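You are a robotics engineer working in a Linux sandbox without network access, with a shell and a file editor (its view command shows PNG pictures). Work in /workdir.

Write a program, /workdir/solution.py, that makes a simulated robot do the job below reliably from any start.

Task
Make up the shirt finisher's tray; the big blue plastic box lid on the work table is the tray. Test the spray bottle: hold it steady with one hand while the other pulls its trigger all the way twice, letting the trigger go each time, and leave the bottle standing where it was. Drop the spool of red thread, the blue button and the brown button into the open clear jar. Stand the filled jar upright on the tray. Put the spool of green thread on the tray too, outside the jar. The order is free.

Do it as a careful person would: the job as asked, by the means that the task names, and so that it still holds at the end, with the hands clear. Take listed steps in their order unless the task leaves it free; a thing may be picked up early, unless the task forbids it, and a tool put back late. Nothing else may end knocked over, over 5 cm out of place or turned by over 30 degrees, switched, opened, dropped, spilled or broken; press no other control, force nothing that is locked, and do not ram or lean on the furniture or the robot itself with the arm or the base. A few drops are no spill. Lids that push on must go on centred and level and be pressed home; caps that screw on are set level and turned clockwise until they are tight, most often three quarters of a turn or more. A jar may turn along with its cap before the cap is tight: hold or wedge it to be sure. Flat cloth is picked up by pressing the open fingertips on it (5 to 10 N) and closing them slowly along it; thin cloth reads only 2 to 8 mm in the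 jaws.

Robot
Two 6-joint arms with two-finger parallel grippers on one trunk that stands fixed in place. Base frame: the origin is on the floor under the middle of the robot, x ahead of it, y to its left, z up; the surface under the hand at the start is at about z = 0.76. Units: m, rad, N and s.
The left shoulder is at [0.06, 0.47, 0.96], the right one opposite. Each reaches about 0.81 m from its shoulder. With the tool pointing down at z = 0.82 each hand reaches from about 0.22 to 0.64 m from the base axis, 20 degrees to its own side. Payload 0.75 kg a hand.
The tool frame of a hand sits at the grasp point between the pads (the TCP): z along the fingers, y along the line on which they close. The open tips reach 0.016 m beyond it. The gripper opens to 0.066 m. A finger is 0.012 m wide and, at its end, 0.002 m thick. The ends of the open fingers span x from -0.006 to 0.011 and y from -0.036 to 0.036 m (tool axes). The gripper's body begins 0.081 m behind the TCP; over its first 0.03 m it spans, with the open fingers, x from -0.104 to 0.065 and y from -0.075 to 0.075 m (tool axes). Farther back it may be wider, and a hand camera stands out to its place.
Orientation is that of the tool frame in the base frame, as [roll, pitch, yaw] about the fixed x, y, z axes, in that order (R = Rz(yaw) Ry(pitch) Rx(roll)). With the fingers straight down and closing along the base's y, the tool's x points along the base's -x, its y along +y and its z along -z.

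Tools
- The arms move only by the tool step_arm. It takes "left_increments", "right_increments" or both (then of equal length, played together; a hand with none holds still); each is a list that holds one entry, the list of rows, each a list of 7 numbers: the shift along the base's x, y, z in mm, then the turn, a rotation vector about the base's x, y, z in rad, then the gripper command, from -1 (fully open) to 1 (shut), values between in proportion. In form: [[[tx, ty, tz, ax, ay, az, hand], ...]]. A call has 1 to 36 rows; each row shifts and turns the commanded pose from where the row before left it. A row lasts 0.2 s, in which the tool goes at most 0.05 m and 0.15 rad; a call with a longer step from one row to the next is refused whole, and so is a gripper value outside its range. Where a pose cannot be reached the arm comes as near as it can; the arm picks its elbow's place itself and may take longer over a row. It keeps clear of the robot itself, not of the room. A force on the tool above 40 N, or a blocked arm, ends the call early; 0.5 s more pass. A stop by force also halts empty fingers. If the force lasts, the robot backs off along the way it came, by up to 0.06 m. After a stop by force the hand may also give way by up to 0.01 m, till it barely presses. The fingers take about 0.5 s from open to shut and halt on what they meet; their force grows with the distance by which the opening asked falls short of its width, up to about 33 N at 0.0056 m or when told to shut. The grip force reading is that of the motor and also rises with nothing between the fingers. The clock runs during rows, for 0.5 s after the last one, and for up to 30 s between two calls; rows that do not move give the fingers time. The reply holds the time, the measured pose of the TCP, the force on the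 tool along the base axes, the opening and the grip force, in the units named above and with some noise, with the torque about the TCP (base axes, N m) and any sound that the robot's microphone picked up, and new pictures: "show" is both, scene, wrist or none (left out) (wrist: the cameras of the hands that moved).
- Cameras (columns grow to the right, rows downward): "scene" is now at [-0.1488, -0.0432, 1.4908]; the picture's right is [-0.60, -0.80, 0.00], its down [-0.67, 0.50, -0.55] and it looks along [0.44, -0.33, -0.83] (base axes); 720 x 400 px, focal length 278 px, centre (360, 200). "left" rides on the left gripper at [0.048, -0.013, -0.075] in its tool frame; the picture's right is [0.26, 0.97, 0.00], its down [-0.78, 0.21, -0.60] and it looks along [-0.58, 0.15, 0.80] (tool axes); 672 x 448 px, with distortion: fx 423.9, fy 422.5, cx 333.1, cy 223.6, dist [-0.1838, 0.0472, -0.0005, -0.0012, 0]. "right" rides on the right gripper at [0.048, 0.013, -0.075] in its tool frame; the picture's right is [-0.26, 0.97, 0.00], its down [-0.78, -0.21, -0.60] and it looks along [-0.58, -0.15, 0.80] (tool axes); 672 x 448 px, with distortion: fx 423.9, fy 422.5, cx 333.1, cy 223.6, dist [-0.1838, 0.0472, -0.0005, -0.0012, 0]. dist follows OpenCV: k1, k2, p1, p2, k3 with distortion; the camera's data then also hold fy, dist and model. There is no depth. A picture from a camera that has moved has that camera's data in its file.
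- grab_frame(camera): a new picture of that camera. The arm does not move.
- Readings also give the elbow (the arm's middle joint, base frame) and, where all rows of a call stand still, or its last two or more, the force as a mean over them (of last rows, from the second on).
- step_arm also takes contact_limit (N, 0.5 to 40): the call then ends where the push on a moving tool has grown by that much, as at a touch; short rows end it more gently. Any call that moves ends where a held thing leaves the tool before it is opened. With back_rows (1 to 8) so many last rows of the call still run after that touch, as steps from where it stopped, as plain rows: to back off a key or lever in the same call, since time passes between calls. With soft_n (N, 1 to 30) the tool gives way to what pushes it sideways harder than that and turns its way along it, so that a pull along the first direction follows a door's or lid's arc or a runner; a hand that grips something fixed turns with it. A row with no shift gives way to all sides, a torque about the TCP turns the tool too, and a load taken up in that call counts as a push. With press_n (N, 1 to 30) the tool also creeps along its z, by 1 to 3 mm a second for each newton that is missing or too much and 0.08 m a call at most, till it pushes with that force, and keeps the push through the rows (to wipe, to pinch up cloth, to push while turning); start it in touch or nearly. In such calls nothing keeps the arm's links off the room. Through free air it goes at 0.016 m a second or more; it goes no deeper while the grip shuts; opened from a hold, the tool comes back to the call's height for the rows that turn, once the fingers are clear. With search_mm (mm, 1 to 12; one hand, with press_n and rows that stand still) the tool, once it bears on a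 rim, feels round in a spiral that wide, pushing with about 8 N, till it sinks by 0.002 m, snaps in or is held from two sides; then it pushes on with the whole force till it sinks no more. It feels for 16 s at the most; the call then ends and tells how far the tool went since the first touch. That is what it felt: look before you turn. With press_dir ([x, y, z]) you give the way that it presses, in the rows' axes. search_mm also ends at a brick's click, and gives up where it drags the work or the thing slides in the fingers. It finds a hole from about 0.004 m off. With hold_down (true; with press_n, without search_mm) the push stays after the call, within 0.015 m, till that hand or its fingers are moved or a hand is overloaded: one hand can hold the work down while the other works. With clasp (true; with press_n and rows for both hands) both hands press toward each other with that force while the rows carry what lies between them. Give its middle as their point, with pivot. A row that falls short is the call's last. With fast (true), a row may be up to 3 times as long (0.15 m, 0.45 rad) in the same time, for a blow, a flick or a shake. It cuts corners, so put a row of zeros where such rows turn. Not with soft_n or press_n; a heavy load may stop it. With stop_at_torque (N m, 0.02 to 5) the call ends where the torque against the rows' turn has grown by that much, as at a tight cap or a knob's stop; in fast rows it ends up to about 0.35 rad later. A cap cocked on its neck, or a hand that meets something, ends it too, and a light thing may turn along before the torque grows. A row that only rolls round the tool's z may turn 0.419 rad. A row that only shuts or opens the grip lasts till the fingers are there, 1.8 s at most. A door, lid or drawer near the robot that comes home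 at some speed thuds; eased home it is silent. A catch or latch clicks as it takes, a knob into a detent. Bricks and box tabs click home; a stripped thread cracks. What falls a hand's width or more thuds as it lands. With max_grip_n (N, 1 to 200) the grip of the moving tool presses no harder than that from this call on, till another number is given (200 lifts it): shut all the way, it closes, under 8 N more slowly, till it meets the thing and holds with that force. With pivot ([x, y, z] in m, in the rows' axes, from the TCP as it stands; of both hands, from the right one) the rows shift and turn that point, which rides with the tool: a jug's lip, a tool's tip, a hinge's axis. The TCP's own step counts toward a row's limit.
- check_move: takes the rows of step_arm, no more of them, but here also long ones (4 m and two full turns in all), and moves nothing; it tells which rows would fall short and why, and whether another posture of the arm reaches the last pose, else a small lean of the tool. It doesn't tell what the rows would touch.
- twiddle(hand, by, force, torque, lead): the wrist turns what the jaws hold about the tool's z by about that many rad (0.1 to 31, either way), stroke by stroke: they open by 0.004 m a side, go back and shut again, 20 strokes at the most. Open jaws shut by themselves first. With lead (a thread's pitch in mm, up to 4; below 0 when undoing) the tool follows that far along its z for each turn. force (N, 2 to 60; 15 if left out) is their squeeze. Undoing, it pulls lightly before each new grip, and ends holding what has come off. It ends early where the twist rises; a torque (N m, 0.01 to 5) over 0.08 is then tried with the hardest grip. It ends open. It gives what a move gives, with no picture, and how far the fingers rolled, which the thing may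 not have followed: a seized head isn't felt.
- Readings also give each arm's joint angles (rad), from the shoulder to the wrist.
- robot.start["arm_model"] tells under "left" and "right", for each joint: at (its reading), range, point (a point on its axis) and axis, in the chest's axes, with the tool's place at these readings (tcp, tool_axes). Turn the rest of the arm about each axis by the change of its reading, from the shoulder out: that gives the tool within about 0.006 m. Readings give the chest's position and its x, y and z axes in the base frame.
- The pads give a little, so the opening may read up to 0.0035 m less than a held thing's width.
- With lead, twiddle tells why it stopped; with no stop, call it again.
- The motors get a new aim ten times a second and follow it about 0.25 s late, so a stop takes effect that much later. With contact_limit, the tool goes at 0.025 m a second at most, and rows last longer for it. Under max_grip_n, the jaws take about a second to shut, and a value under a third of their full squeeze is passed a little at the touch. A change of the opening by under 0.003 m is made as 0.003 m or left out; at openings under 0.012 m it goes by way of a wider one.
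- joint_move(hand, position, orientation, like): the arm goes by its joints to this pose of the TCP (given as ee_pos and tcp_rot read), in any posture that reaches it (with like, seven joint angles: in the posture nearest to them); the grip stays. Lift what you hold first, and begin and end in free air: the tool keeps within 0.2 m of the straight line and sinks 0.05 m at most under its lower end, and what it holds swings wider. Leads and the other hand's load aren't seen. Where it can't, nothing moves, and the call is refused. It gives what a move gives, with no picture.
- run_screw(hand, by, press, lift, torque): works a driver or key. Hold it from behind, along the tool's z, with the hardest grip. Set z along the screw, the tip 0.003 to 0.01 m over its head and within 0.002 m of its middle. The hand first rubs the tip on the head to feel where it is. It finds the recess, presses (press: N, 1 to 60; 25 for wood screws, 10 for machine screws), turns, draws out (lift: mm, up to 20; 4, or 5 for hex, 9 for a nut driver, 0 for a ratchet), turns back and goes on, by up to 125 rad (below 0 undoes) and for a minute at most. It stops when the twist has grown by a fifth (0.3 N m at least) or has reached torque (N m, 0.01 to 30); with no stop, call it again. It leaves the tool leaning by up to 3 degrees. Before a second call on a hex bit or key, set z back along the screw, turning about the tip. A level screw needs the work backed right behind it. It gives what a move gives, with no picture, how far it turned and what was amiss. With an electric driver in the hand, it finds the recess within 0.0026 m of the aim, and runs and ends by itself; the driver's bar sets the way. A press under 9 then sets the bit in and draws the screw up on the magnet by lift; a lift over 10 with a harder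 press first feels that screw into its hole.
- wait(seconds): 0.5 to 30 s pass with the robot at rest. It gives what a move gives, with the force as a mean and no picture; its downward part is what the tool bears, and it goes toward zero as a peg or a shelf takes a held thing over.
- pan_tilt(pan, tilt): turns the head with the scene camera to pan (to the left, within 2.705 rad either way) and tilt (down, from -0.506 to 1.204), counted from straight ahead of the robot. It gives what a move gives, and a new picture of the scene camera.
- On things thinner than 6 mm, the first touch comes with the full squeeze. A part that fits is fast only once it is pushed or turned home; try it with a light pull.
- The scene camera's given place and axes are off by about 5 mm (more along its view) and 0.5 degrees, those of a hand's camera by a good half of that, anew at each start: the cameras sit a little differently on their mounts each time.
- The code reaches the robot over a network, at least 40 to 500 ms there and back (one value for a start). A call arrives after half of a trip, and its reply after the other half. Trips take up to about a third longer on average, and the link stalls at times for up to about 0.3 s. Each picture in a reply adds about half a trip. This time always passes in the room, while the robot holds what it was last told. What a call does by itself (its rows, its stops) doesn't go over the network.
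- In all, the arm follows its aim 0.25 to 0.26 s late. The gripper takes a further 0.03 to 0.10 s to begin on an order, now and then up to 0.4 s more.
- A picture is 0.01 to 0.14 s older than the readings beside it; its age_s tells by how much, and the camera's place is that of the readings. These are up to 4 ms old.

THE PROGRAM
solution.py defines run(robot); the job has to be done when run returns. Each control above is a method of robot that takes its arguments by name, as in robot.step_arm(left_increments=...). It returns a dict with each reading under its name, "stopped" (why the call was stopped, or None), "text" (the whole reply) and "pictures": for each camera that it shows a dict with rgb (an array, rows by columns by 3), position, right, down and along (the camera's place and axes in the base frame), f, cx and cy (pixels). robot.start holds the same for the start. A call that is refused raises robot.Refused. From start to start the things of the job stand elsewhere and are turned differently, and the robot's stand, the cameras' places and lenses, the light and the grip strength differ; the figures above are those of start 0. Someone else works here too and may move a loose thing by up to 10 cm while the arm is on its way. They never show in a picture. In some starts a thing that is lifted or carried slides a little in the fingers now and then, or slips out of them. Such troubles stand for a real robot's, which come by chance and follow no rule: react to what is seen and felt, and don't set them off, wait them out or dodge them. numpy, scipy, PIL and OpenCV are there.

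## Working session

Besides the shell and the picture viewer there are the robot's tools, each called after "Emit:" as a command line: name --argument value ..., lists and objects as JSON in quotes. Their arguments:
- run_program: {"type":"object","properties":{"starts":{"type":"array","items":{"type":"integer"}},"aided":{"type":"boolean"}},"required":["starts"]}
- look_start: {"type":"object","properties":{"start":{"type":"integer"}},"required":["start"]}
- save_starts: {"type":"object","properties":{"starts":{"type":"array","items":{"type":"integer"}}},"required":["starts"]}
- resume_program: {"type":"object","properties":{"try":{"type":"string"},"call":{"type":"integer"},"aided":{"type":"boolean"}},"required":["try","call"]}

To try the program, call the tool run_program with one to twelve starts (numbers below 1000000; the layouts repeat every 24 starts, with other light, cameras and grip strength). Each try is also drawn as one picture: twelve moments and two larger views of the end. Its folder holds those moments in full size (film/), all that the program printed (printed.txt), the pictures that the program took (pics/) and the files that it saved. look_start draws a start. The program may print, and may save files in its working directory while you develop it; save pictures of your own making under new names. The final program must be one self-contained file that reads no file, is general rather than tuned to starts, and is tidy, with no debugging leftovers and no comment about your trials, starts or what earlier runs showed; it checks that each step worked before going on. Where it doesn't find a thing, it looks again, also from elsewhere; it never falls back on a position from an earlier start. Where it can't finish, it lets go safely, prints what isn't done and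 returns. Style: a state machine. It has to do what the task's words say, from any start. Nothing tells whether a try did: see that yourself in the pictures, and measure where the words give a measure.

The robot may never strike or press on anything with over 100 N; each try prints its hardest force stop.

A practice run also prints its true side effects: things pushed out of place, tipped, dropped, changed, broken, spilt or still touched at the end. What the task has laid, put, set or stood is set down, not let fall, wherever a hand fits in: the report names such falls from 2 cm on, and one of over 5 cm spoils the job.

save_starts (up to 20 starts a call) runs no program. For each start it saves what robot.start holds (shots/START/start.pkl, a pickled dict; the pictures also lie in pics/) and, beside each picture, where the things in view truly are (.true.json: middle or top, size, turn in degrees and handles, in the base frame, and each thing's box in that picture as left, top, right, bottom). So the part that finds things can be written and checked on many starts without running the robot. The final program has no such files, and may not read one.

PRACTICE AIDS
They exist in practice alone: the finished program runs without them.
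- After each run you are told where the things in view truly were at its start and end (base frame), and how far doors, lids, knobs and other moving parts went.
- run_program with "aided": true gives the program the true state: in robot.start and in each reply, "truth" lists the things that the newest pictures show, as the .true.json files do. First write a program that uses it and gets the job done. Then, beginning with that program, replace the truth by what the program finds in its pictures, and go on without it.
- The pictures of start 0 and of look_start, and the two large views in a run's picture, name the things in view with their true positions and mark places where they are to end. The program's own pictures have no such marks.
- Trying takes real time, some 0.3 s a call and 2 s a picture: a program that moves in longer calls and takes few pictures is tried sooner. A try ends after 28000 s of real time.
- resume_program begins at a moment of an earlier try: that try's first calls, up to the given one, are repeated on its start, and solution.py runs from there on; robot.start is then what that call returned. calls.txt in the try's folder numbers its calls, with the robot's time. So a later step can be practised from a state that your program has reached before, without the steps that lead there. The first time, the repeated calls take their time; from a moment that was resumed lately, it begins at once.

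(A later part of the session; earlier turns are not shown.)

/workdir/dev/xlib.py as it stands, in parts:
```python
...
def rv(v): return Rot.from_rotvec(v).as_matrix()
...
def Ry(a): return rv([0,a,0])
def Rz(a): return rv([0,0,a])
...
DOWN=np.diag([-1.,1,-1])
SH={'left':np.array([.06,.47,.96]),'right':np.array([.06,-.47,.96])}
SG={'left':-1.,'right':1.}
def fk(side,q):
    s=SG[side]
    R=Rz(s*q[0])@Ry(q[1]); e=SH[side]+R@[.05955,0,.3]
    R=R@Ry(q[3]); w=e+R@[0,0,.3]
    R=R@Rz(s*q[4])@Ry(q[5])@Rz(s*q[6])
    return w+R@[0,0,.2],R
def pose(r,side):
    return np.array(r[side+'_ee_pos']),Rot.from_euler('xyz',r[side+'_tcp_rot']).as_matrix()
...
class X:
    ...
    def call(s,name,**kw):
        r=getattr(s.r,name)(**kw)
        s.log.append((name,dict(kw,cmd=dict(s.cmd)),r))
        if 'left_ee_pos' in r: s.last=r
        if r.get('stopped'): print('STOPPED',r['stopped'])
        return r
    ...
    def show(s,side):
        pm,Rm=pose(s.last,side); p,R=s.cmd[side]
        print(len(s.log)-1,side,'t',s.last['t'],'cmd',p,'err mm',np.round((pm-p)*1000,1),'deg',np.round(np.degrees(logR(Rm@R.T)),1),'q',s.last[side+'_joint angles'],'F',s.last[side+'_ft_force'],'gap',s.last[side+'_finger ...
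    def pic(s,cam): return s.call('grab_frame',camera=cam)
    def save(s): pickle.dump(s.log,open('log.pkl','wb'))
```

View /workdir/runs/004_start0/film.png

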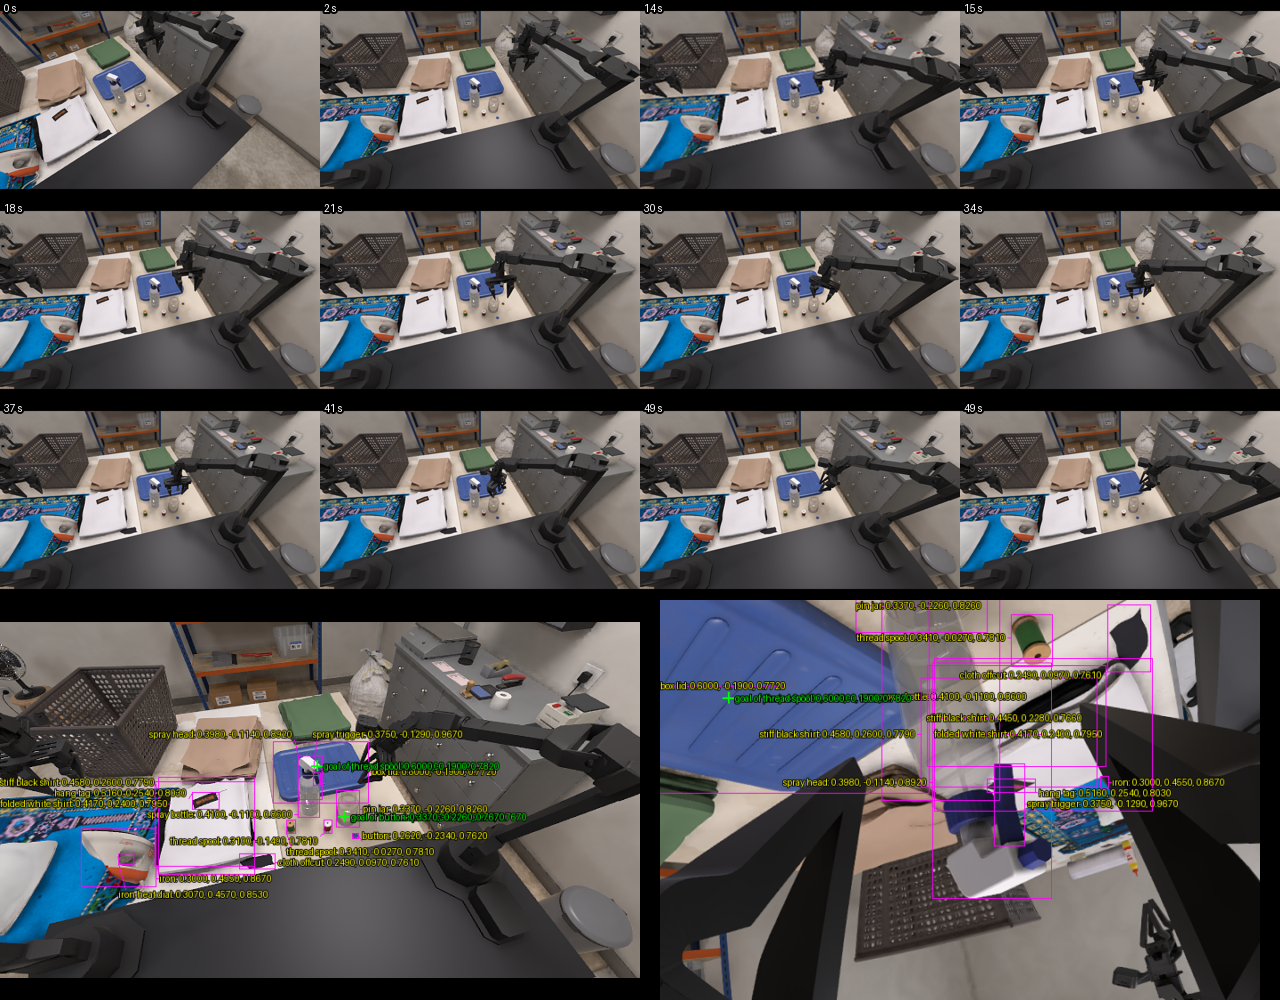

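```bash
cd /workdir && cat > dev/mont.py <<'E'
import sys,cv2,numpy as np,glob,os
def mont(files,out,cols=2,scale=1.0):
    ims=[]
    for f in files:
        im=cv2.imread(f) if isinstance(f,str) else f.copy()
        if scale!=1: im=cv2.resize(im,None,fx=scale,fy=scale,interpolation=cv2.INTER_AREA if scale<1 else cv2.INTER_CUBIC)
        if isinstance(f,str): cv2.putText(im,os.path.basename(f)[:-4],(4,14),0,.5,(0,255,255),1)
        ims.append(im)
    h=max(i.shape[0] for i in ims); w=max(i.shape[1] for i in ims)
    rows=(len(ims)+cols-1)//cols
    G=np.zeros((rows*h,cols*w,3),np.uint8)
    for k,i in enumerate(ims): G[k//cols*h:k//cols*h+i.shape[0],k%cols*w:k%cols*w+i.shape[1]]=i
    cv2.imwrite(out,G)
if __name__=='__main__':
    mont(sys.argv[4:],sys.argv[1],int(sys.argv[2]),float(sys.argv[3]))
E
P=runs/004_start0/pics; python3 dev/mont.py dev/m.png 2 1 $P/0{14,17,20,23,26,29}_right.png;  python3 dev/mont.py dev/m2.png 2 1 $P/0{32,35,38,41}_right.png
```

```text
(no output)
```

View /workdir/dev/m.png

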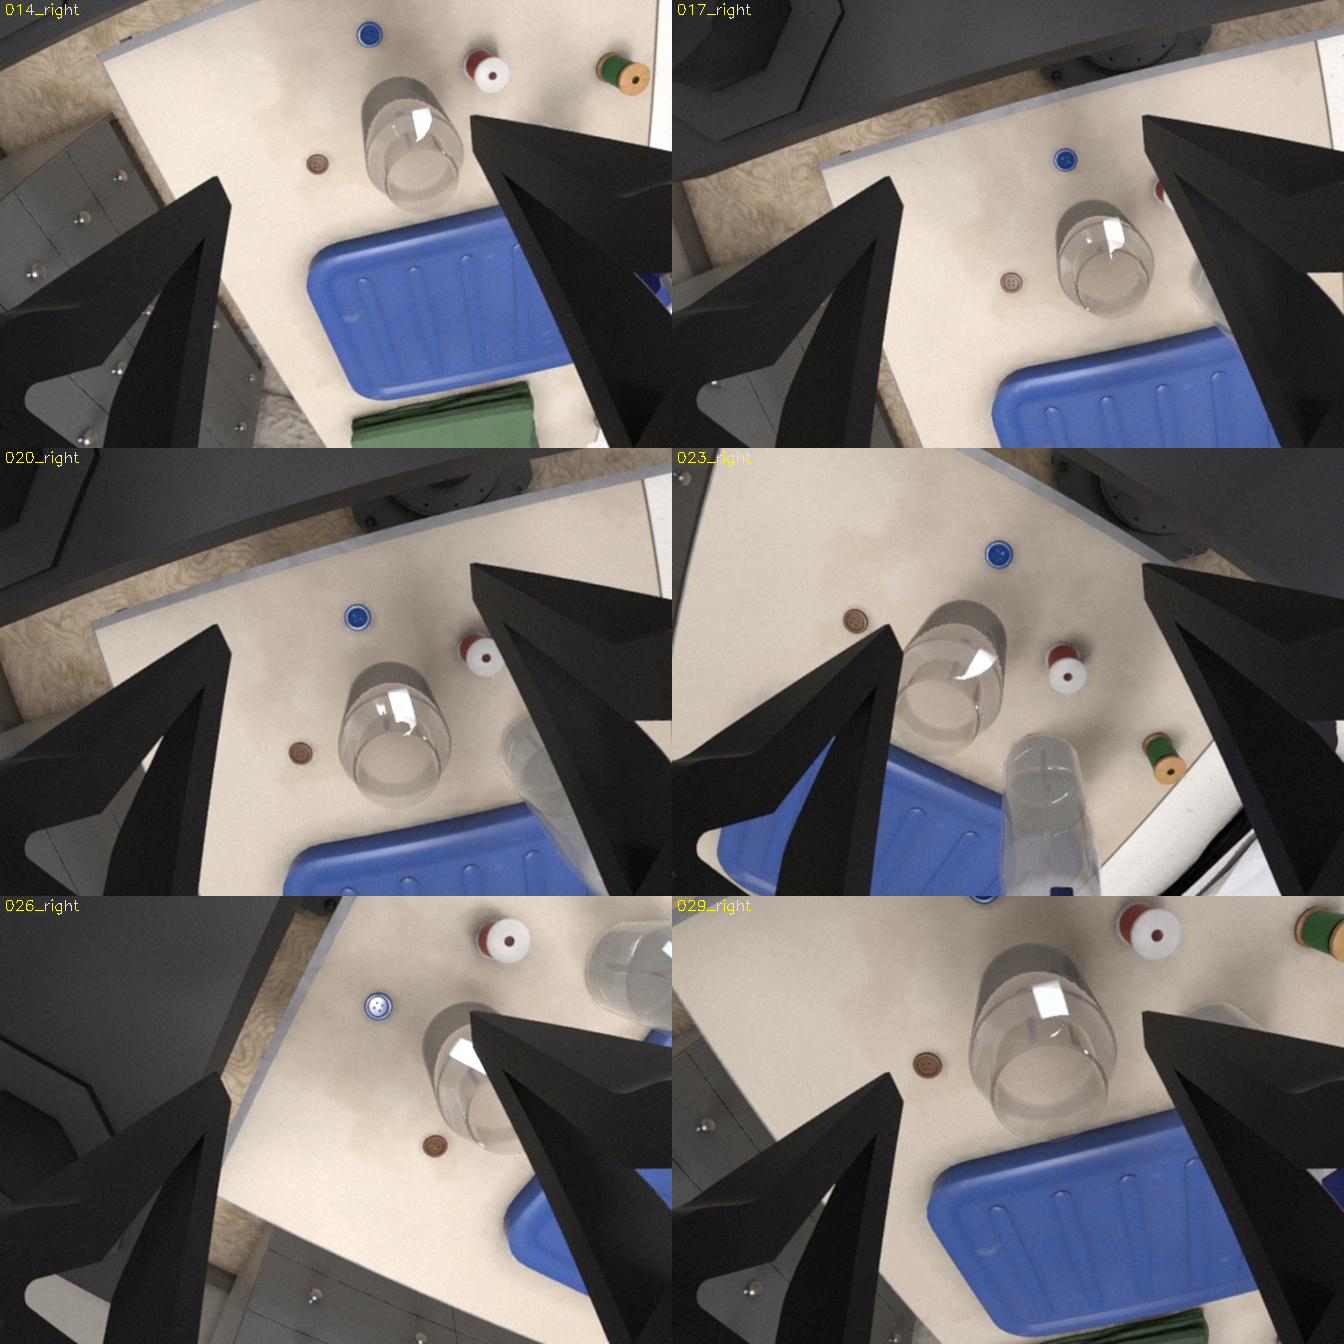

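View /workdir/dev/m2.png

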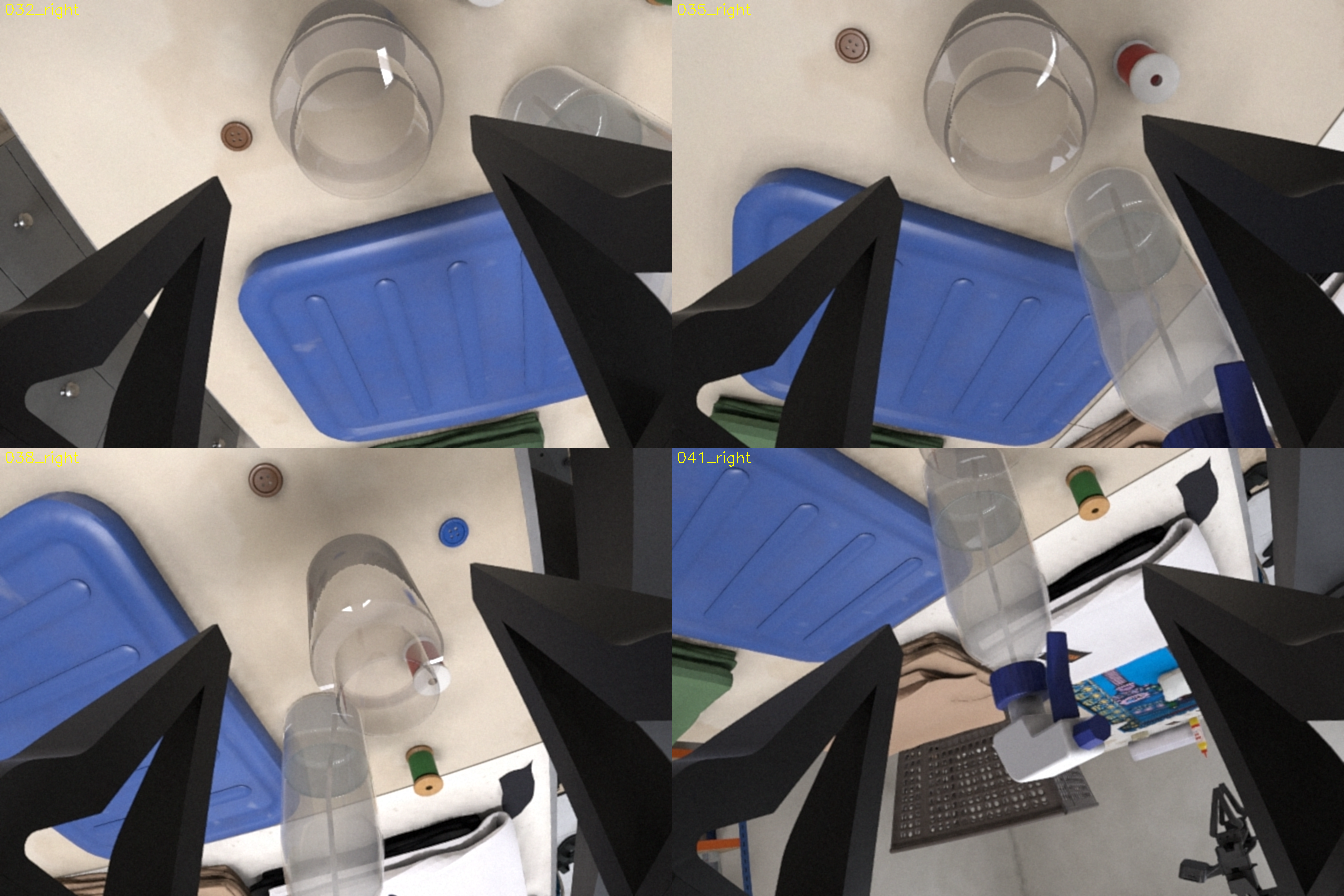

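```bash
cd /workdir && cat > dev/geo.py <<'E'
import numpy as np, cv2, pickle
from scipy.spatial.transform import Rotation as Rot
exec(open('/workdir/dev/xlib.py').read())
class Cam:
    def __init__(s,p):
        s.rgb=p['rgb']; s.p=np.array(p['position'],float)
        R=np.column_stack([p['right'],p['down'],p['along']]); U,_,V=np.linalg.svd(R); s.R=U@V
        s.f=np.array([p['f'],p.get('fy',p['f'])]); s.c=np.array([p['cx'],p['cy']]); s.d=np.array(p.get('dist',[0,0,0,0,0]),float)
    def proj(s,P,p=None,R=None):
        p=s.p if p is None else p; R=s.R if R is None else R
        return s.projc((np.asarray(P,float)-p)@R)
    def projc(s,Q):
        x=Q[...,0]/Q[...,2]; y=Q[...,1]/Q[...,2]; r=x*x+y*y; k1,k2,p1,p2,k3=s.d
        g=1+k1*r+k2*r*r+k3*r**3
        return np.stack([x*g+2*p1*x*y+p2*(r+2*x*x),y*g+p1*(r+2*y*y)+2*p2*x*y],-1)*s.f+s.c
    def rayc(s,uv):
        uv=np.asarray(uv,float).reshape(-1,1,2); K=np.array([[s.f[0],0,s.c[0]],[0,s.f[1],s.c[1]],[0,0,1]])
        x=cv2.undistortPointsIter(uv,K,s.d,None,None,(3,50,1e-9)).reshape(-1,2)
        return np.column_stack([x,np.ones(len(x))])
    def ray(s,uv): return s.rayc(uv)@s.R.T
    def plane(s,uv,z):
        d=s.ray(uv); return s.p+d*((z-s.p[2])/d[:,2])[:,None]
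def loadlog(run): return pickle.load(open(f'/workdir/runs/{run}/log.pkl','rb'))
E
cat > dev/t1.py <<'E'
from geo import *
from scipy.optimize import least_squares
L=loadlog('004_start0')
pics=[(i,r) for i,(n,k,r) in enumerate(L) if n=='grab_frame' and k['camera']=='right']
print(pics[0][1].keys())
W={'blue':[.262,-.234,.764],'brown':[.365,-.313,.764],'red':[.31,-.149,.803],'green':[.341,-.027,.803]}
obs=[{'blue':(369.5,34.5),'brown':(317.5,163.5),'red':(492,76),'green':(635,80)},
{'blue':(393.5,160),'brown':(339,282.5)},
{'blue':(357.5,169),'brown':(300.5,305),'red':(485,210)},
{'blue':(326.5,106.5),'brown':(183,173),'red':(395.5,229),'green':(498,324)},
{'blue':(377.5,110),'brown':(434.5,250),'red':(509,45)},
{'brown':(255,169),'red':(485,39.5)},
{'brown':(236,136)},{'brown':(180,45.5),'red':(484,80)},
{'brown':(265,32),'blue':(453.5,84),'red':(432,233),'green':(428,338)}]
for (i,r),o in zip(pics,obs):
    c=Cam(r['pictures']['right']); P=np.array([W[k] for k in o]); uv=np.array(list(o.values()))
    pm,Rm=pose(r,'right')
    print(i,'cam in tool',Rm.T@(c.p-pm),'resid',(c.proj(P)-uv).round(0).tolist())
    def res(x):
        R=rv(x[3:]); return np.r_[(c.proj(P,pm+x[:3]+R@(c.p-pm),R@c.R)-uv).ravel()/.7,x[:3]/.01,x[3:]/.1]
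    s=least_squares(res,np.zeros(6)); C=np.linalg.inv(s.jac.T@s.jac)
    print('   d',(s.x[:3]*1000).round(1),'rot',np.degrees(s.x[3:]).round(1),'tool',np.degrees(Rm.T@s.x[3:]).round(1),'sd',(np.sqrt(np.diag(C))*[1e3,1e3,1e3,57,57,57]).round(1),s.cost.round(1))
E
cd dev && python3 t1.py
```

```text
dict_keys(['stopped', 'text', 'taken', 'truth', 'pictures'])Traceback (most recent call last):
  File "/workdir/dev/t1.py", line 17, in <module>
    pm,Rm=pose(r,'right')
          ~~~~^^^^^^^^^^^
  File "<string>", line 21, in pose
KeyError: 'right_ee_pos'
```

```bash
cd /workdir/dev && sed -i 's/pm,Rm=pose(r,.right.)/pm,Rm=pose(L[i-1][2],"right")/' t1.py && python3 t1.py
```

```text
dict_keys(['stopped', 'text', 'taken', 'truth', 'pictures'])
12 cam in tool [ 0.0485  0.0133 -0.0741] resid [[-9.0, -20.0], [-15.0, -16.0], [-6.0, -15.0], [-3.0, -9.0]]
   d [-11.4  -2.7   8.1] rot [-0.   1.6 -2.1] tool [0.  1.6 2.1] sd [4.8 2.4 2.3 0.4 1.  0.2] 1.2
15 cam in tool [ 0.0484  0.0136 -0.0738] resid [[-6.0, -15.0], [-11.0, -12.0]]
   d [-6.3  2.5 10.6] rot [-0.9  1.7 -1.6] tool [0.2 1.7 1.8] sd [8.7 9.2 5.4 1.8 1.7 0.4] 0.9
18 cam in tool [ 0.0484  0.0131 -0.0744] resid [[-9.0, -14.0], [-15.0, -11.0], [-5.0, -9.0]]
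   d [-1.4  2.7 12.9] rot [-1.3  2.8 -2. ] tool [0.5 2.8 2.3] sd [5.7 7.  2.6 1.6 1.3 0.3] 1.2
21 cam in tool [ 0.0482  0.0134 -0.0742] resid [[-2.0, -18.0], [-9.0, -21.0], [-5.0, -11.0], [-6.0, -3.0]]
   d [-5.4 -7.4  8.6] rot [-0.   1.5 -2.3] tool [-1.5  1.1  2. ] sd [3.8 1.8 2.  0.4 1.  0.2] 1.1
24 cam in tool [ 0.0485  0.0133 -0.0738] resid [[-18.0, -9.0], [-20.0, -4.0], [-13.0, -8.0]]
   d [-4.9  3.   8.7] rot [-0.5  2.5 -2.1] tool [1.7 1.4 2.4] sd [4.9 5.8 2.5 1.5 1.1 0.3] 0.7
27 cam in tool [ 0.0484  0.0133 -0.0742] resid [[-20.0, -16.0], [-7.0, -13.0]]
   d [-4.3  1.5  5.4] rot [-1.6  2.8 -2.7] tool [1.6 2.7 2.7] sd [8.2 8.1 5.2 2.3 2.7 1. ] 0.5
30 cam in tool [ 0.0486  0.0137 -0.074 ] resid [[-19.0, -17.0]]
   d [-2.9 -1.7 -0.3] rot [-1.5  3.  -1.7] tool [1.5 3.  1.7] sd [9.  9.1 9.8 2.8 3.3 5.2] 0.3
33 cam in tool [ 0.0482  0.0134 -0.0743] resid [[-10.0, -26.0], [3.0, -9.0]]
   d [-2.7 -0.3  6.1] rot [-1.8  2.6 -2.9] tool [-0.3  3.1  2.9] sd [8.4 8.7 2.6 2.5 2.9 1. ] 0.5
36 cam in tool [ 0.0485  0.0133 -0.074 ] resid [[7.0, -9.0], [11.0, 5.0], [1.0, 8.0], [-5.0, 12.0]]
   d [ 2.6 -8.5  6.1] rot [ 1.7  2.8 -2.5] tool [-2.9 -1.6  2.5] sd [4.3 1.5 2.1 0.5 1.2 0.3] 2.0
```

```bash
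cd /workdir && cat >> dev/xlib.py <<'E'
LO=np.array([-3.054,-1.815,.035,-3.054,-1.832,-3.054]); HI=np.array([3.054,1.221,3.106,3.054,2.199,3.054])
def qa(side,q): s=SG[side]; return np.array([s*q[0],q[1],q[3],s*q[4],q[5],s*q[6]])
def aq(side,a): s=SG[side]; return [float(v) for v in (s*a[0],a[1],0,a[2],s*a[3],a[4],s*a[5])]
def fka(side,a): return fk(side,aq(side,a))
def ik(side,p,R,br=1):
    d=np.asarray(p)-.2*R[:,2]-SH[side]; a0=np.arctan2(d[1],d[0]); r=np.hypot(d[0],d[1]); L1=np.hypot(.05955,.3); b=np.arctan2(.05955,.3)
    c=(r*r+d[2]**2-L1*L1-.09)/(.6*L1)
    if abs(c)>1: return None
    e=np.arccos(c); a1=np.arctan2(r,d[2])-np.arctan2(.3*np.sin(e),L1+.3*c)-b; a2=e+b
    M=(Rz(a0)@Ry(a1+a2)).T@R
    a=np.array([a0,a1,a2,np.arctan2(br*M[1,2],br*M[0,2]),br*np.arccos(np.clip(M[2,2],-1,1)),np.arctan2(br*M[2,1],-br*M[2,0])])
    return a if (a>LO).all() and (a<HI).all() else None
def jgo(x,side,p,R,br=1,hold=2,**kw):
    cur=qa(side,x.last[side+'_joint angles'])
    a0=ik(side,*x.cmd[side],1 if cur[4]>0 else -1); a1=ik(side,p,R,br)
    if a0 is None: a0=cur
    if a1 is None: print('no ik',p); return None
    n=int(np.ceil(np.abs(a1-a0).max()/.07))+1; rows=[]
    for t in np.arange(1,n+1)/n: rows+=x.rows(side,*fka(side,a0+t*(a1-a0)),step=.045,astep=.14)
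    rows+=x.rows(side,p,R)*hold
    for i in range(0,len(rows),36): r=x.call('step_arm',**{side+'_increments':[rows[i:i+36]]},**kw)
    x.show(side); return r
E
cat > dev/e2.py <<'E'
def look(yaw,tilt,roll=0): return Rz(yaw)@Ry(-tilt)@DOWN@Rz(roll)
def run(robot):
    x=X(robot); rng=np.random.default_rng(3)
    try:
        x.call('pan_tilt',pan=-0.25,tilt=0.9)
        for side,n in (('right',26),('left',16)):
            k=0
            jgo(x,side,[.3,.3*-SG[side],1.12],DOWN)
            while k<n:
                if side=='right': p=np.array([rng.uniform(.2,.5),rng.uniform(-.42,-.02),rng.uniform(1.07,1.16)])
                else: p=np.array([rng.uniform(.2,.5),rng.uniform(-.15,.25),rng.uniform(1.07,1.16)])
                R=look(rng.uniform(-3,3),rng.uniform(-.6,.6),rng.uniform(-1,1))
                a=ik(side,p,R)
                if a is None or a[4]<.35 or abs(a[3])>1.2 or abs(a[5])>2.4: continue
                d=R@[-.58,0,.8]; c=p+R@[.048,0,-.075]; hit=c+d*(.76-c[2])/d[2]
                if d[2]>-.4 or np.hypot(hit[0]-.42,hit[1]+.12)>.12: continue
                jgo(x,side,p,R); x.pic(side); k+=1
                if k%6==0:
                    for sg in (1,-1):
                        jgo(x,side,*fka(side,a+sg*np.array([.06,-.03,-.03,.1,.1,.1]))); jgo(x,side,p,R); x.pic(side)
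            if side=='right': jgo(x,side,[.3,-.4,1.12],DOWN)
        jgo(x,'left',[.36,.08,1.1],DOWN)
        jgo(x,'right',[.38,-.2,1.17],look(1.57,.9))
        for yaw in (0,.785,1.57,-.785,-1.57,-3.14):
            jgo(x,'left',[.36,.08,1.1],Rz(yaw)@DOWN); x.pic('right')
    finally:
        x.save()
E
cat dev/xlib.py dev/e2.py > solution.py
```

```text
(no output)
```

Emit:
run_program --starts '[0,1]'

```text
start 0: the program ran to its end; ended at 356 s after 142 calls; force stops 0; side effects: none; picture: runs/005_start0/film.png
truly, at the start (base frame, m): spray bottle middle [0.41, -0.11, 0.86], turned -180.0 degrees; spray trigger middle [0.375, -0.129, 0.967], turned to -0.0 degrees (shut 0.0, open 20.0); thread spool middle [0.31, -0.149, 0.781], turned -165.0 degrees; pin jar middle [0.337, -0.226, 0.826], turned -86.0 degrees; button middle [0.262, -0.234, 0.762], turned -87.0 degrees; button middle [0.365, -0.313, 0.762], turned -10.0 degrees; box lid middle [0.6, -0.19, 0.772], turned -90.0 degrees; thread spool middle [0.341, -0.027, 0.781], turned 89.0 degrees; iron heat dial middle [0.307, 0.457, 0.853], turned to 0.0 degrees (shut 0.0, open 270.0); iron middle [0.3, 0.455, 0.867], turned -166.0 degrees; spray head middle [0.398, -0.114, 0.892], turned 180.0 degrees; folded white shirt middle [0.417, 0.24, 0.795], its own corners (two of the hem, then the upper outer ends) [[0.584, 0.267, 0.792], [0.581, 0.212, 0.793], [0.52, 0.257, 0.791], [0.516, 0.214, 0.796]], the middle of its top edge [0.606, 0.237, 0.789], 26% lying open; hang tag middle [0.516, 0.254, 0.803], its own corners [[0.55, 0.219, 0.8], [0.528, 0.301, 0.8], [0.483, 0.289, 0.803], [0.505, 0.207, 0.803]], 100% lying open; stiff black shirt middle [0.458, 0.26, 0.779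], turned -87.0 degrees; tag string middle [0.541, 0.197, 0.802]
truly, at the end (base frame, m): spray bottle middle [0.41, -0.11, 0.86], turned -180.0 degrees; spray trigger middle [0.375, -0.129, 0.967], turned to -0.0 degrees (shut 0.0, open 20.0); thread spool middle [0.31, -0.149, 0.781], turned -165.0 degrees; pin jar middle [0.337, -0.226, 0.826], turned -86.0 degrees; button middle [0.262, -0.234, 0.762], turned -87.0 degrees; box lid middle [0.6, -0.19, 0.772], turned -90.0 degrees; thread spool middle [0.341, -0.027, 0.781], turned 89.0 degrees; spray head middle [0.398, -0.114, 0.892], turned 180.0 degrees; folded white shirt middle [0.417, 0.24, 0.795], its own corners (two of the hem, then the upper outer ends) [[0.584, 0.267, 0.792], [0.581, 0.212, 0.793], [0.52, 0.257, 0.791], [0.516, 0.214, 0.796]], the middle of its top edge [0.606, 0.237, 0.789], 26% lying open; cloth offcut middle [0.249, 0.097, 0.761], its own corners [[0.234, 0.126, 0.76], [0.227, 0.043, 0.76], [0.269, 0.057, 0.761], [0.264, 0.157, 0.761]], 100% lying open; tag string middle [0.541, 0.197, 0.802]; hang tag middle [0.516, 0.254, 0.803], its own corners [[0.55, 0.219, 0.8], [0.528, 0.301, 0.8], [0.483, 0.289, 0.803], [0.505, 0.207, 0.803]], 100% lying open; stiff black shirt middle [0.458, 0.26, 0.779], turned -87.0 degrees
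truly, parts that move: spray trigger turns from 0 (shut) to 20 (open) degrees: -0 at the start, -0 to -0 on the way, -0 at the end; iron heat dial turns from 0 (shut) to 270 (open) degrees: 0 at the start, 0 to 0 on the way, 0 at the end
 -0.2  0.1] q [1.012, 0.047, 0.0, 1.408, 0.061, 1.508, -0.239] F [2.9, -2.3, 7.5] gap 0.066 0.1
117 left t 289.1 cmd [0.2336 0.0818 1.0749] err mm [2.6 0.4 3.4] deg [-0.5 -0.2 -0.2] q [1.07, 0.075, 0.0, 1.443, 0.161, 1.405, -0.145] F [1.7, -1.4, 7.3] gap 0.066 0.2
118 left t 290.9 cmd [0.2636 0.1184 1.0916] err mm [  0.7  -3.3 -13.1] deg [1.3 1.4 0.1] q [1.018, 0.075, 0.0, 1.424, 0.065, 1.501, -0.232] F [-1.8, -0.1, -8.6] gap 0.066 0.1
120 left t 295.5 cmd [0.4496 0.1616 1.0837] err mm [-1.1 -1.9 -1.5] deg [-0.5  0.6 -0.2] q [0.67, 0.593, 0.0, 0.613, 0.01, 1.937, -0.576] F [-22.2, 16.5, -14.6] gap 0.066 0.1
122 left t 300.0 cmd [0.327  0.1168 1.1111] err mm [  7.6  -4.3 -13. ] deg [0.9 0.5 0.6] q [0.777, 0.572, 0.0, 0.653, 0.382, 2.142, 0.209] F [21.7, -19.6, 10.4] gap 0.066 0.0
124 left t 304.9 cmd [0.2049 0.1278 1.0743] err mm [ 1.6 -2.6 -5.8] deg [ 0.9  0.  -0.2] q [1.274, -0.026, 0.0, 1.592, -0.199, 1.473, 0.674] F [5.2, -13.8, 6.8] gap 0.066 0.0
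126 left t 310.7 cmd [0.3982 0.203  1.117 ] err mm [-1.6 -1.7  0.4] deg [-0.2  0.2  0.4] q [0.553, 0.211, 0.0, 1.127, 0.265, 1.723, -0.572] F [-16.3, 7.4, -12.0] gap 0.066 0.1
128 left t 317.2 cmd [0.36 0.08 1.1 ] err mm [ 1.1 -1.5 -1.8] deg [ 0.6 -0.5 -0.1] q [0.92, 0.625, 0.0, 0.501, -0.014, 2.019, 0.911] F [-10.8, 16.6, -10.5] gap 0.066 0.1
129 right t 323.4 cmd [ 0.38 -0.2   1.17] err mm [-1.  -1.4 -1.8] deg [0.1 1.1 0.1] q [0.335, -0.059, 0.0, 1.532, 0.857, 1.386, -1.269] F [-5.9, -3.6, -2.2] gap 0.066 0.2
130 left t 324.9 cmd [0.36 0.08 1.1 ] err mm [ 1.1 -1.5 -1.8] deg [ 0.6 -0.5 -0.1] q [0.92, 0.625, 0.0, 0.501, -0.014, 2.019, 0.911] F [-10.6, 15.8, -10.4] gap 0.066 0.0
132 left t 329.4 cmd [0.36 0.08 1.1 ] err mm [ 1.4 -3.2 -5.2] deg [ 1.5 -0.1 -0.2] q [0.923, 0.658, 0.0, 0.452, -0.019, 2.051, 1.696] F [10.1, -12.0, 9.8] gap 0.066 0.0
134 left t 333.9 cmd [0.36 0.08 1.1 ] err mm [ 0.6 -2.6 -6.6] deg [ 2.2  0.8 -0.5] q [0.923, 0.686, 0.0, 0.405, -0.014, 2.089, 2.475] F [-11.1, 14.5, -11.6] gap 0.066 0.2
137 left t 343.8 cmd [0.36 0.08 1.1 ] err mm [  1.3  -5.3 -11. ] deg [ 1.   0.5 -0. ] q [0.92, 0.648, 0.0, 0.492, -0.003, 2.023, 0.133] F [12.9, -20.5, 11.6] gap 0.066 0.1
139 left t 348.4 cmd [0.36 0.08 1.1 ] err mm [  1.8  -4.4 -12.7] deg [ 0.7  1.5 -0. ] q [0.913, 0.648, 0.0, 0.499, 0.014, 2.021, -0.653] F [15.0, -20.9, 11.9] gap 0.066 0.0
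141 left t 355.1 cmd [0.36 0.08 1.1 ] err mm [ 2.  -3.  -5.8] deg [1.3 1.8 0.1] q [0.911, 0.7, 0.0, 0.375, 0.012, 2.103, -2.224] F [-7.4, 9.1, -7.2] gap 0.066 0.2

start 1: the program ran to its end; ended at 366 s after 142 calls; force stops 0; side effects: none; picture: runs/005_start1/film.png
truly, at the start (base frame, m): spray bottle middle [0.41, -0.06, 0.86], turned 180.0 degrees; spray trigger middle [0.375, -0.079, 0.967], turned to -0.0 degrees (shut 0.0, open 20.0); thread spool middle [0.331, -0.127, 0.781], turned -161.0 degrees; pin jar middle [0.391, -0.243, 0.826], turned 29.0 degrees; button middle [0.271, -0.224, 0.762], turned 6.0 degrees; button middle [0.406, -0.345, 0.762], turned 116.0 degrees; box lid middle [0.6, -0.14, 0.772], turned -90.0 degrees; thread spool middle [0.245, -0.118, 0.781], turned -66.0 degrees; iron heat dial middle [0.307, 0.507, 0.853], turned to 0.0 degrees (shut 0.0, open 270.0); spray head middle [0.398, -0.064, 0.892], turned 180.0 degrees; iron middle [0.3, 0.505, 0.867], turned -166.0 degrees; folded white shirt middle [0.417, 0.289, 0.795], its own corners (two of the hem, then the upper outer ends) [[0.585, 0.317, 0.792], [0.581, 0.262, 0.793], [0.52, 0.307, 0.791], [0.516, 0.264, 0.796]], the middle of its top edge [0.607, 0.287, 0.789], 26% lying open; hang tag middle [0.516, 0.304, 0.803], its own corners [[0.55, 0.269, 0.8], [0.528, 0.351, 0.8], [0.483, 0.339, 0.803], [0.505, 0.257, 0.803]], 100% lying open; stiff black shirt middle [0.458, 0.31, 0.779], turned -87.0 degrees; stiff black shirt middle [0.445, 0.278, 0.766], turned -89.0 degrees
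truly, at the end (base frame, m): spray bottle middle [0.41, -0.06, 0.86], turned 180.0 degrees; spray trigger middle [0.375, -0.079, 0.967], turned to -0.0 degrees (shut 0.0, open 20.0); thread spool middle [0.331, -0.127, 0.781], turned -161.0 degrees; pin jar middle [0.391, -0.243, 0.826], turned 29.0 degrees; button middle [0.271, -0.224, 0.762], turned 6.0 degrees; button middle [0.406, -0.345, 0.762], turned 116.0 degrees; box lid middle [0.6, -0.14, 0.772], turned -90.0 degrees; thread spool middle [0.245, -0.118, 0.781], turned -66.0 degrees; spray head middle [0.398, -0.064, 0.892], turned 180.0 degrees; cloth offcut middle [0.249, 0.147, 0.761], its own corners [[0.234, 0.176, 0.76], [0.227, 0.093, 0.76], [0.269, 0.107, 0.761], [0.264, 0.207, 0.761]], 100% lying open; folded white shirt middle [0.417, 0.289, 0.795], its own corners (two of the hem, then the upper outer ends) [[0.585, 0.317, 0.792], [0.581, 0.262, 0.793], [0.52, 0.307, 0.791], [0.516, 0.264, 0.796]], the middle of its top edge [0.607, 0.287, 0.789], 26% lying open; tag string middle [0.541, 0.247, 0.802]; stiff black shirt middle [0.445, 0.278, 0.766], turned -89.0 degrees; hang tag middle [0.516, 0.304, 0.803], its own corners [[0.55, 0.269, 0.8], [0.528, 0.351, 0.8], [0.483, 0.339, 0.803], [0.505, 0.257, 0.803]], 100% lying open; stiff black shirt middle [0.458, 0.31, 0.779], turned -87.0 degrees
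truly, parts that move: spray trigger turns from 0 (shut) to 20 (open) degrees: -0 at the start, -0 to -0 on the way, -0 at the end; iron heat dial turns from 0 (shut) to 270 (open) degrees: 0 at the start, 0 to 0 on the way, 0 at the end
-0.3 -0.3] q [1.016, 0.044, 0.0, 1.415, 0.058, 1.504, -0.241] F [1.8, -2.8, 7.8] gap 0.066 0.0
117 left t 296.8 cmd [0.2336 0.0818 1.0749] err mm [0.5 1.  4.5] deg [-0.5 -0.3  0.1] q [1.077, 0.068, 0.0, 1.447, 0.155, 1.405, -0.134] F [1.3, -0.7, 6.5] gap 0.066 0.1
118 left t 298.8 cmd [0.2636 0.1184 1.0916] err mm [ -1.1  -2.6 -12.1] deg [ 1.   1.  -0.3] q [1.021, 0.066, 0.0, 1.433, 0.063, 1.496, -0.236] F [-1.9, 0.0, -8.6] gap 0.066 0.0
120 left t 303.6 cmd [0.4496 0.1616 1.0837] err mm [-1.6 -0.9  0.4] deg [-0.5  0.3 -0.1] q [0.67, 0.588, 0.0, 0.618, 0.009, 1.936, -0.576] F [-21.5, 17.6, -14.7] gap 0.066 0.0
122 left t 308.3 cmd [0.327  0.1168 1.1111] err mm [  5.3  -3.6 -14.5] deg [1.3 0.7 0.5] q [0.78, 0.565, 0.0, 0.67, 0.38, 2.138, 0.208] F [21.7, -20.5, 12.2] gap 0.066 0.1
124 left t 313.4 cmd [0.2049 0.1278 1.0743] err mm [ 1.2 -3.3 -6.9] deg [ 1.4  0.1 -0.1] q [1.274, -0.017, 0.0, 1.585, -0.197, 1.48, 0.672] F [5.8, -14.5, 6.4] gap 0.066 0.0
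126 left t 319.3 cmd [0.3982 0.203  1.117 ] err mm [-1.8  0.3 -0.7] deg [-0.2  0.2  0.1] q [0.548, 0.206, 0.0, 1.14, 0.267, 1.717, -0.585] F [-11.0, 6.5, -7.2] gap 0.066 0.1
128 left t 326.0 cmd [0.36 0.08 1.1 ] err mm [ 0.  -0.4 -0.3] deg [ 0.6 -0.5 -0. ] q [0.922, 0.614, 0.0, 0.513, -0.014, 2.016, 0.913] F [-15.9, 21.4, -14.8] gap 0.066 0.0
129 right t 332.2 cmd [ 0.38 -0.2   1.17] err mm [-1.1 -1.8 -3.1] deg [-0.5  1.6  0.2] q [0.335, -0.054, 0.0, 1.525, 0.85, 1.395, -1.26] F [-13.8, -6.2, -7.9] gap 0.066 0.0
130 left t 333.8 cmd [0.36 0.08 1.1 ] err mm [ 0.  -0.4 -0.3] deg [ 0.6 -0.5 -0. ] q [0.922, 0.614, 0.0, 0.513, -0.014, 2.016, 0.913] F [-15.4, 21.2, -13.9] gap 0.066 0.1
132 left t 338.4 cmd [0.36 0.08 1.1 ] err mm [ 0.  -0.8  0.2] deg [ 1.6 -0.2 -0.2] q [0.923, 0.656, 0.0, 0.435, -0.023, 2.07, 1.693] F [-15.0, 20.9, -13.4] gap 0.066 0.1
134 left t 343.0 cmd [0.36 0.08 1.1 ] err mm [-0.2 -3.2 -6.7] deg [ 2.2  0.9 -0.4] q [0.923, 0.686, 0.0, 0.403, -0.012, 2.091, 2.482] F [-9.7, 10.6, -9.5] gap 0.066 0.1
137 left t 353.1 cmd [0.36 0.08 1.1 ] err mm [  1.6  -5.4 -17.5] deg [ 1.6  1.1 -0.1] q [0.92, 0.649, 0.0, 0.511, -0.002, 2.014, 0.131] F [0.9, -3.4, -4.2] gap 0.066 0.1
139 left t 357.8 cmd [0.36 0.08 1.1 ] err mm [ 0.  -4.2 -9.8] deg [ 0.6  1.2 -0. ] q [0.916, 0.639, 0.0, 0.503, 0.01, 2.019, -0.651] F [1.7, -2.2, -0.1] gap 0.066 0.1
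141 left t 364.6 cmd [0.36 0.08 1.1 ] err mm [-0.3 -1.7 -0.1] deg [ 0.9  1.6 -0.2] q [0.911, 0.689, 0.0, 0.372, 0.016, 2.108, -2.225] F [-13.5, 16.7, -10.7] gap 0.066 0.0
```

```bash
cd /workdir && P=runs/005_start0/pics; python3 dev/mont.py dev/m.png 2 1 $(ls $P/*_right.png | tail -6);  python3 dev/mont.py dev/m2.png 6 0.4 $(ls $P/*_right.png | head -35)
```

```text
(no output)
```

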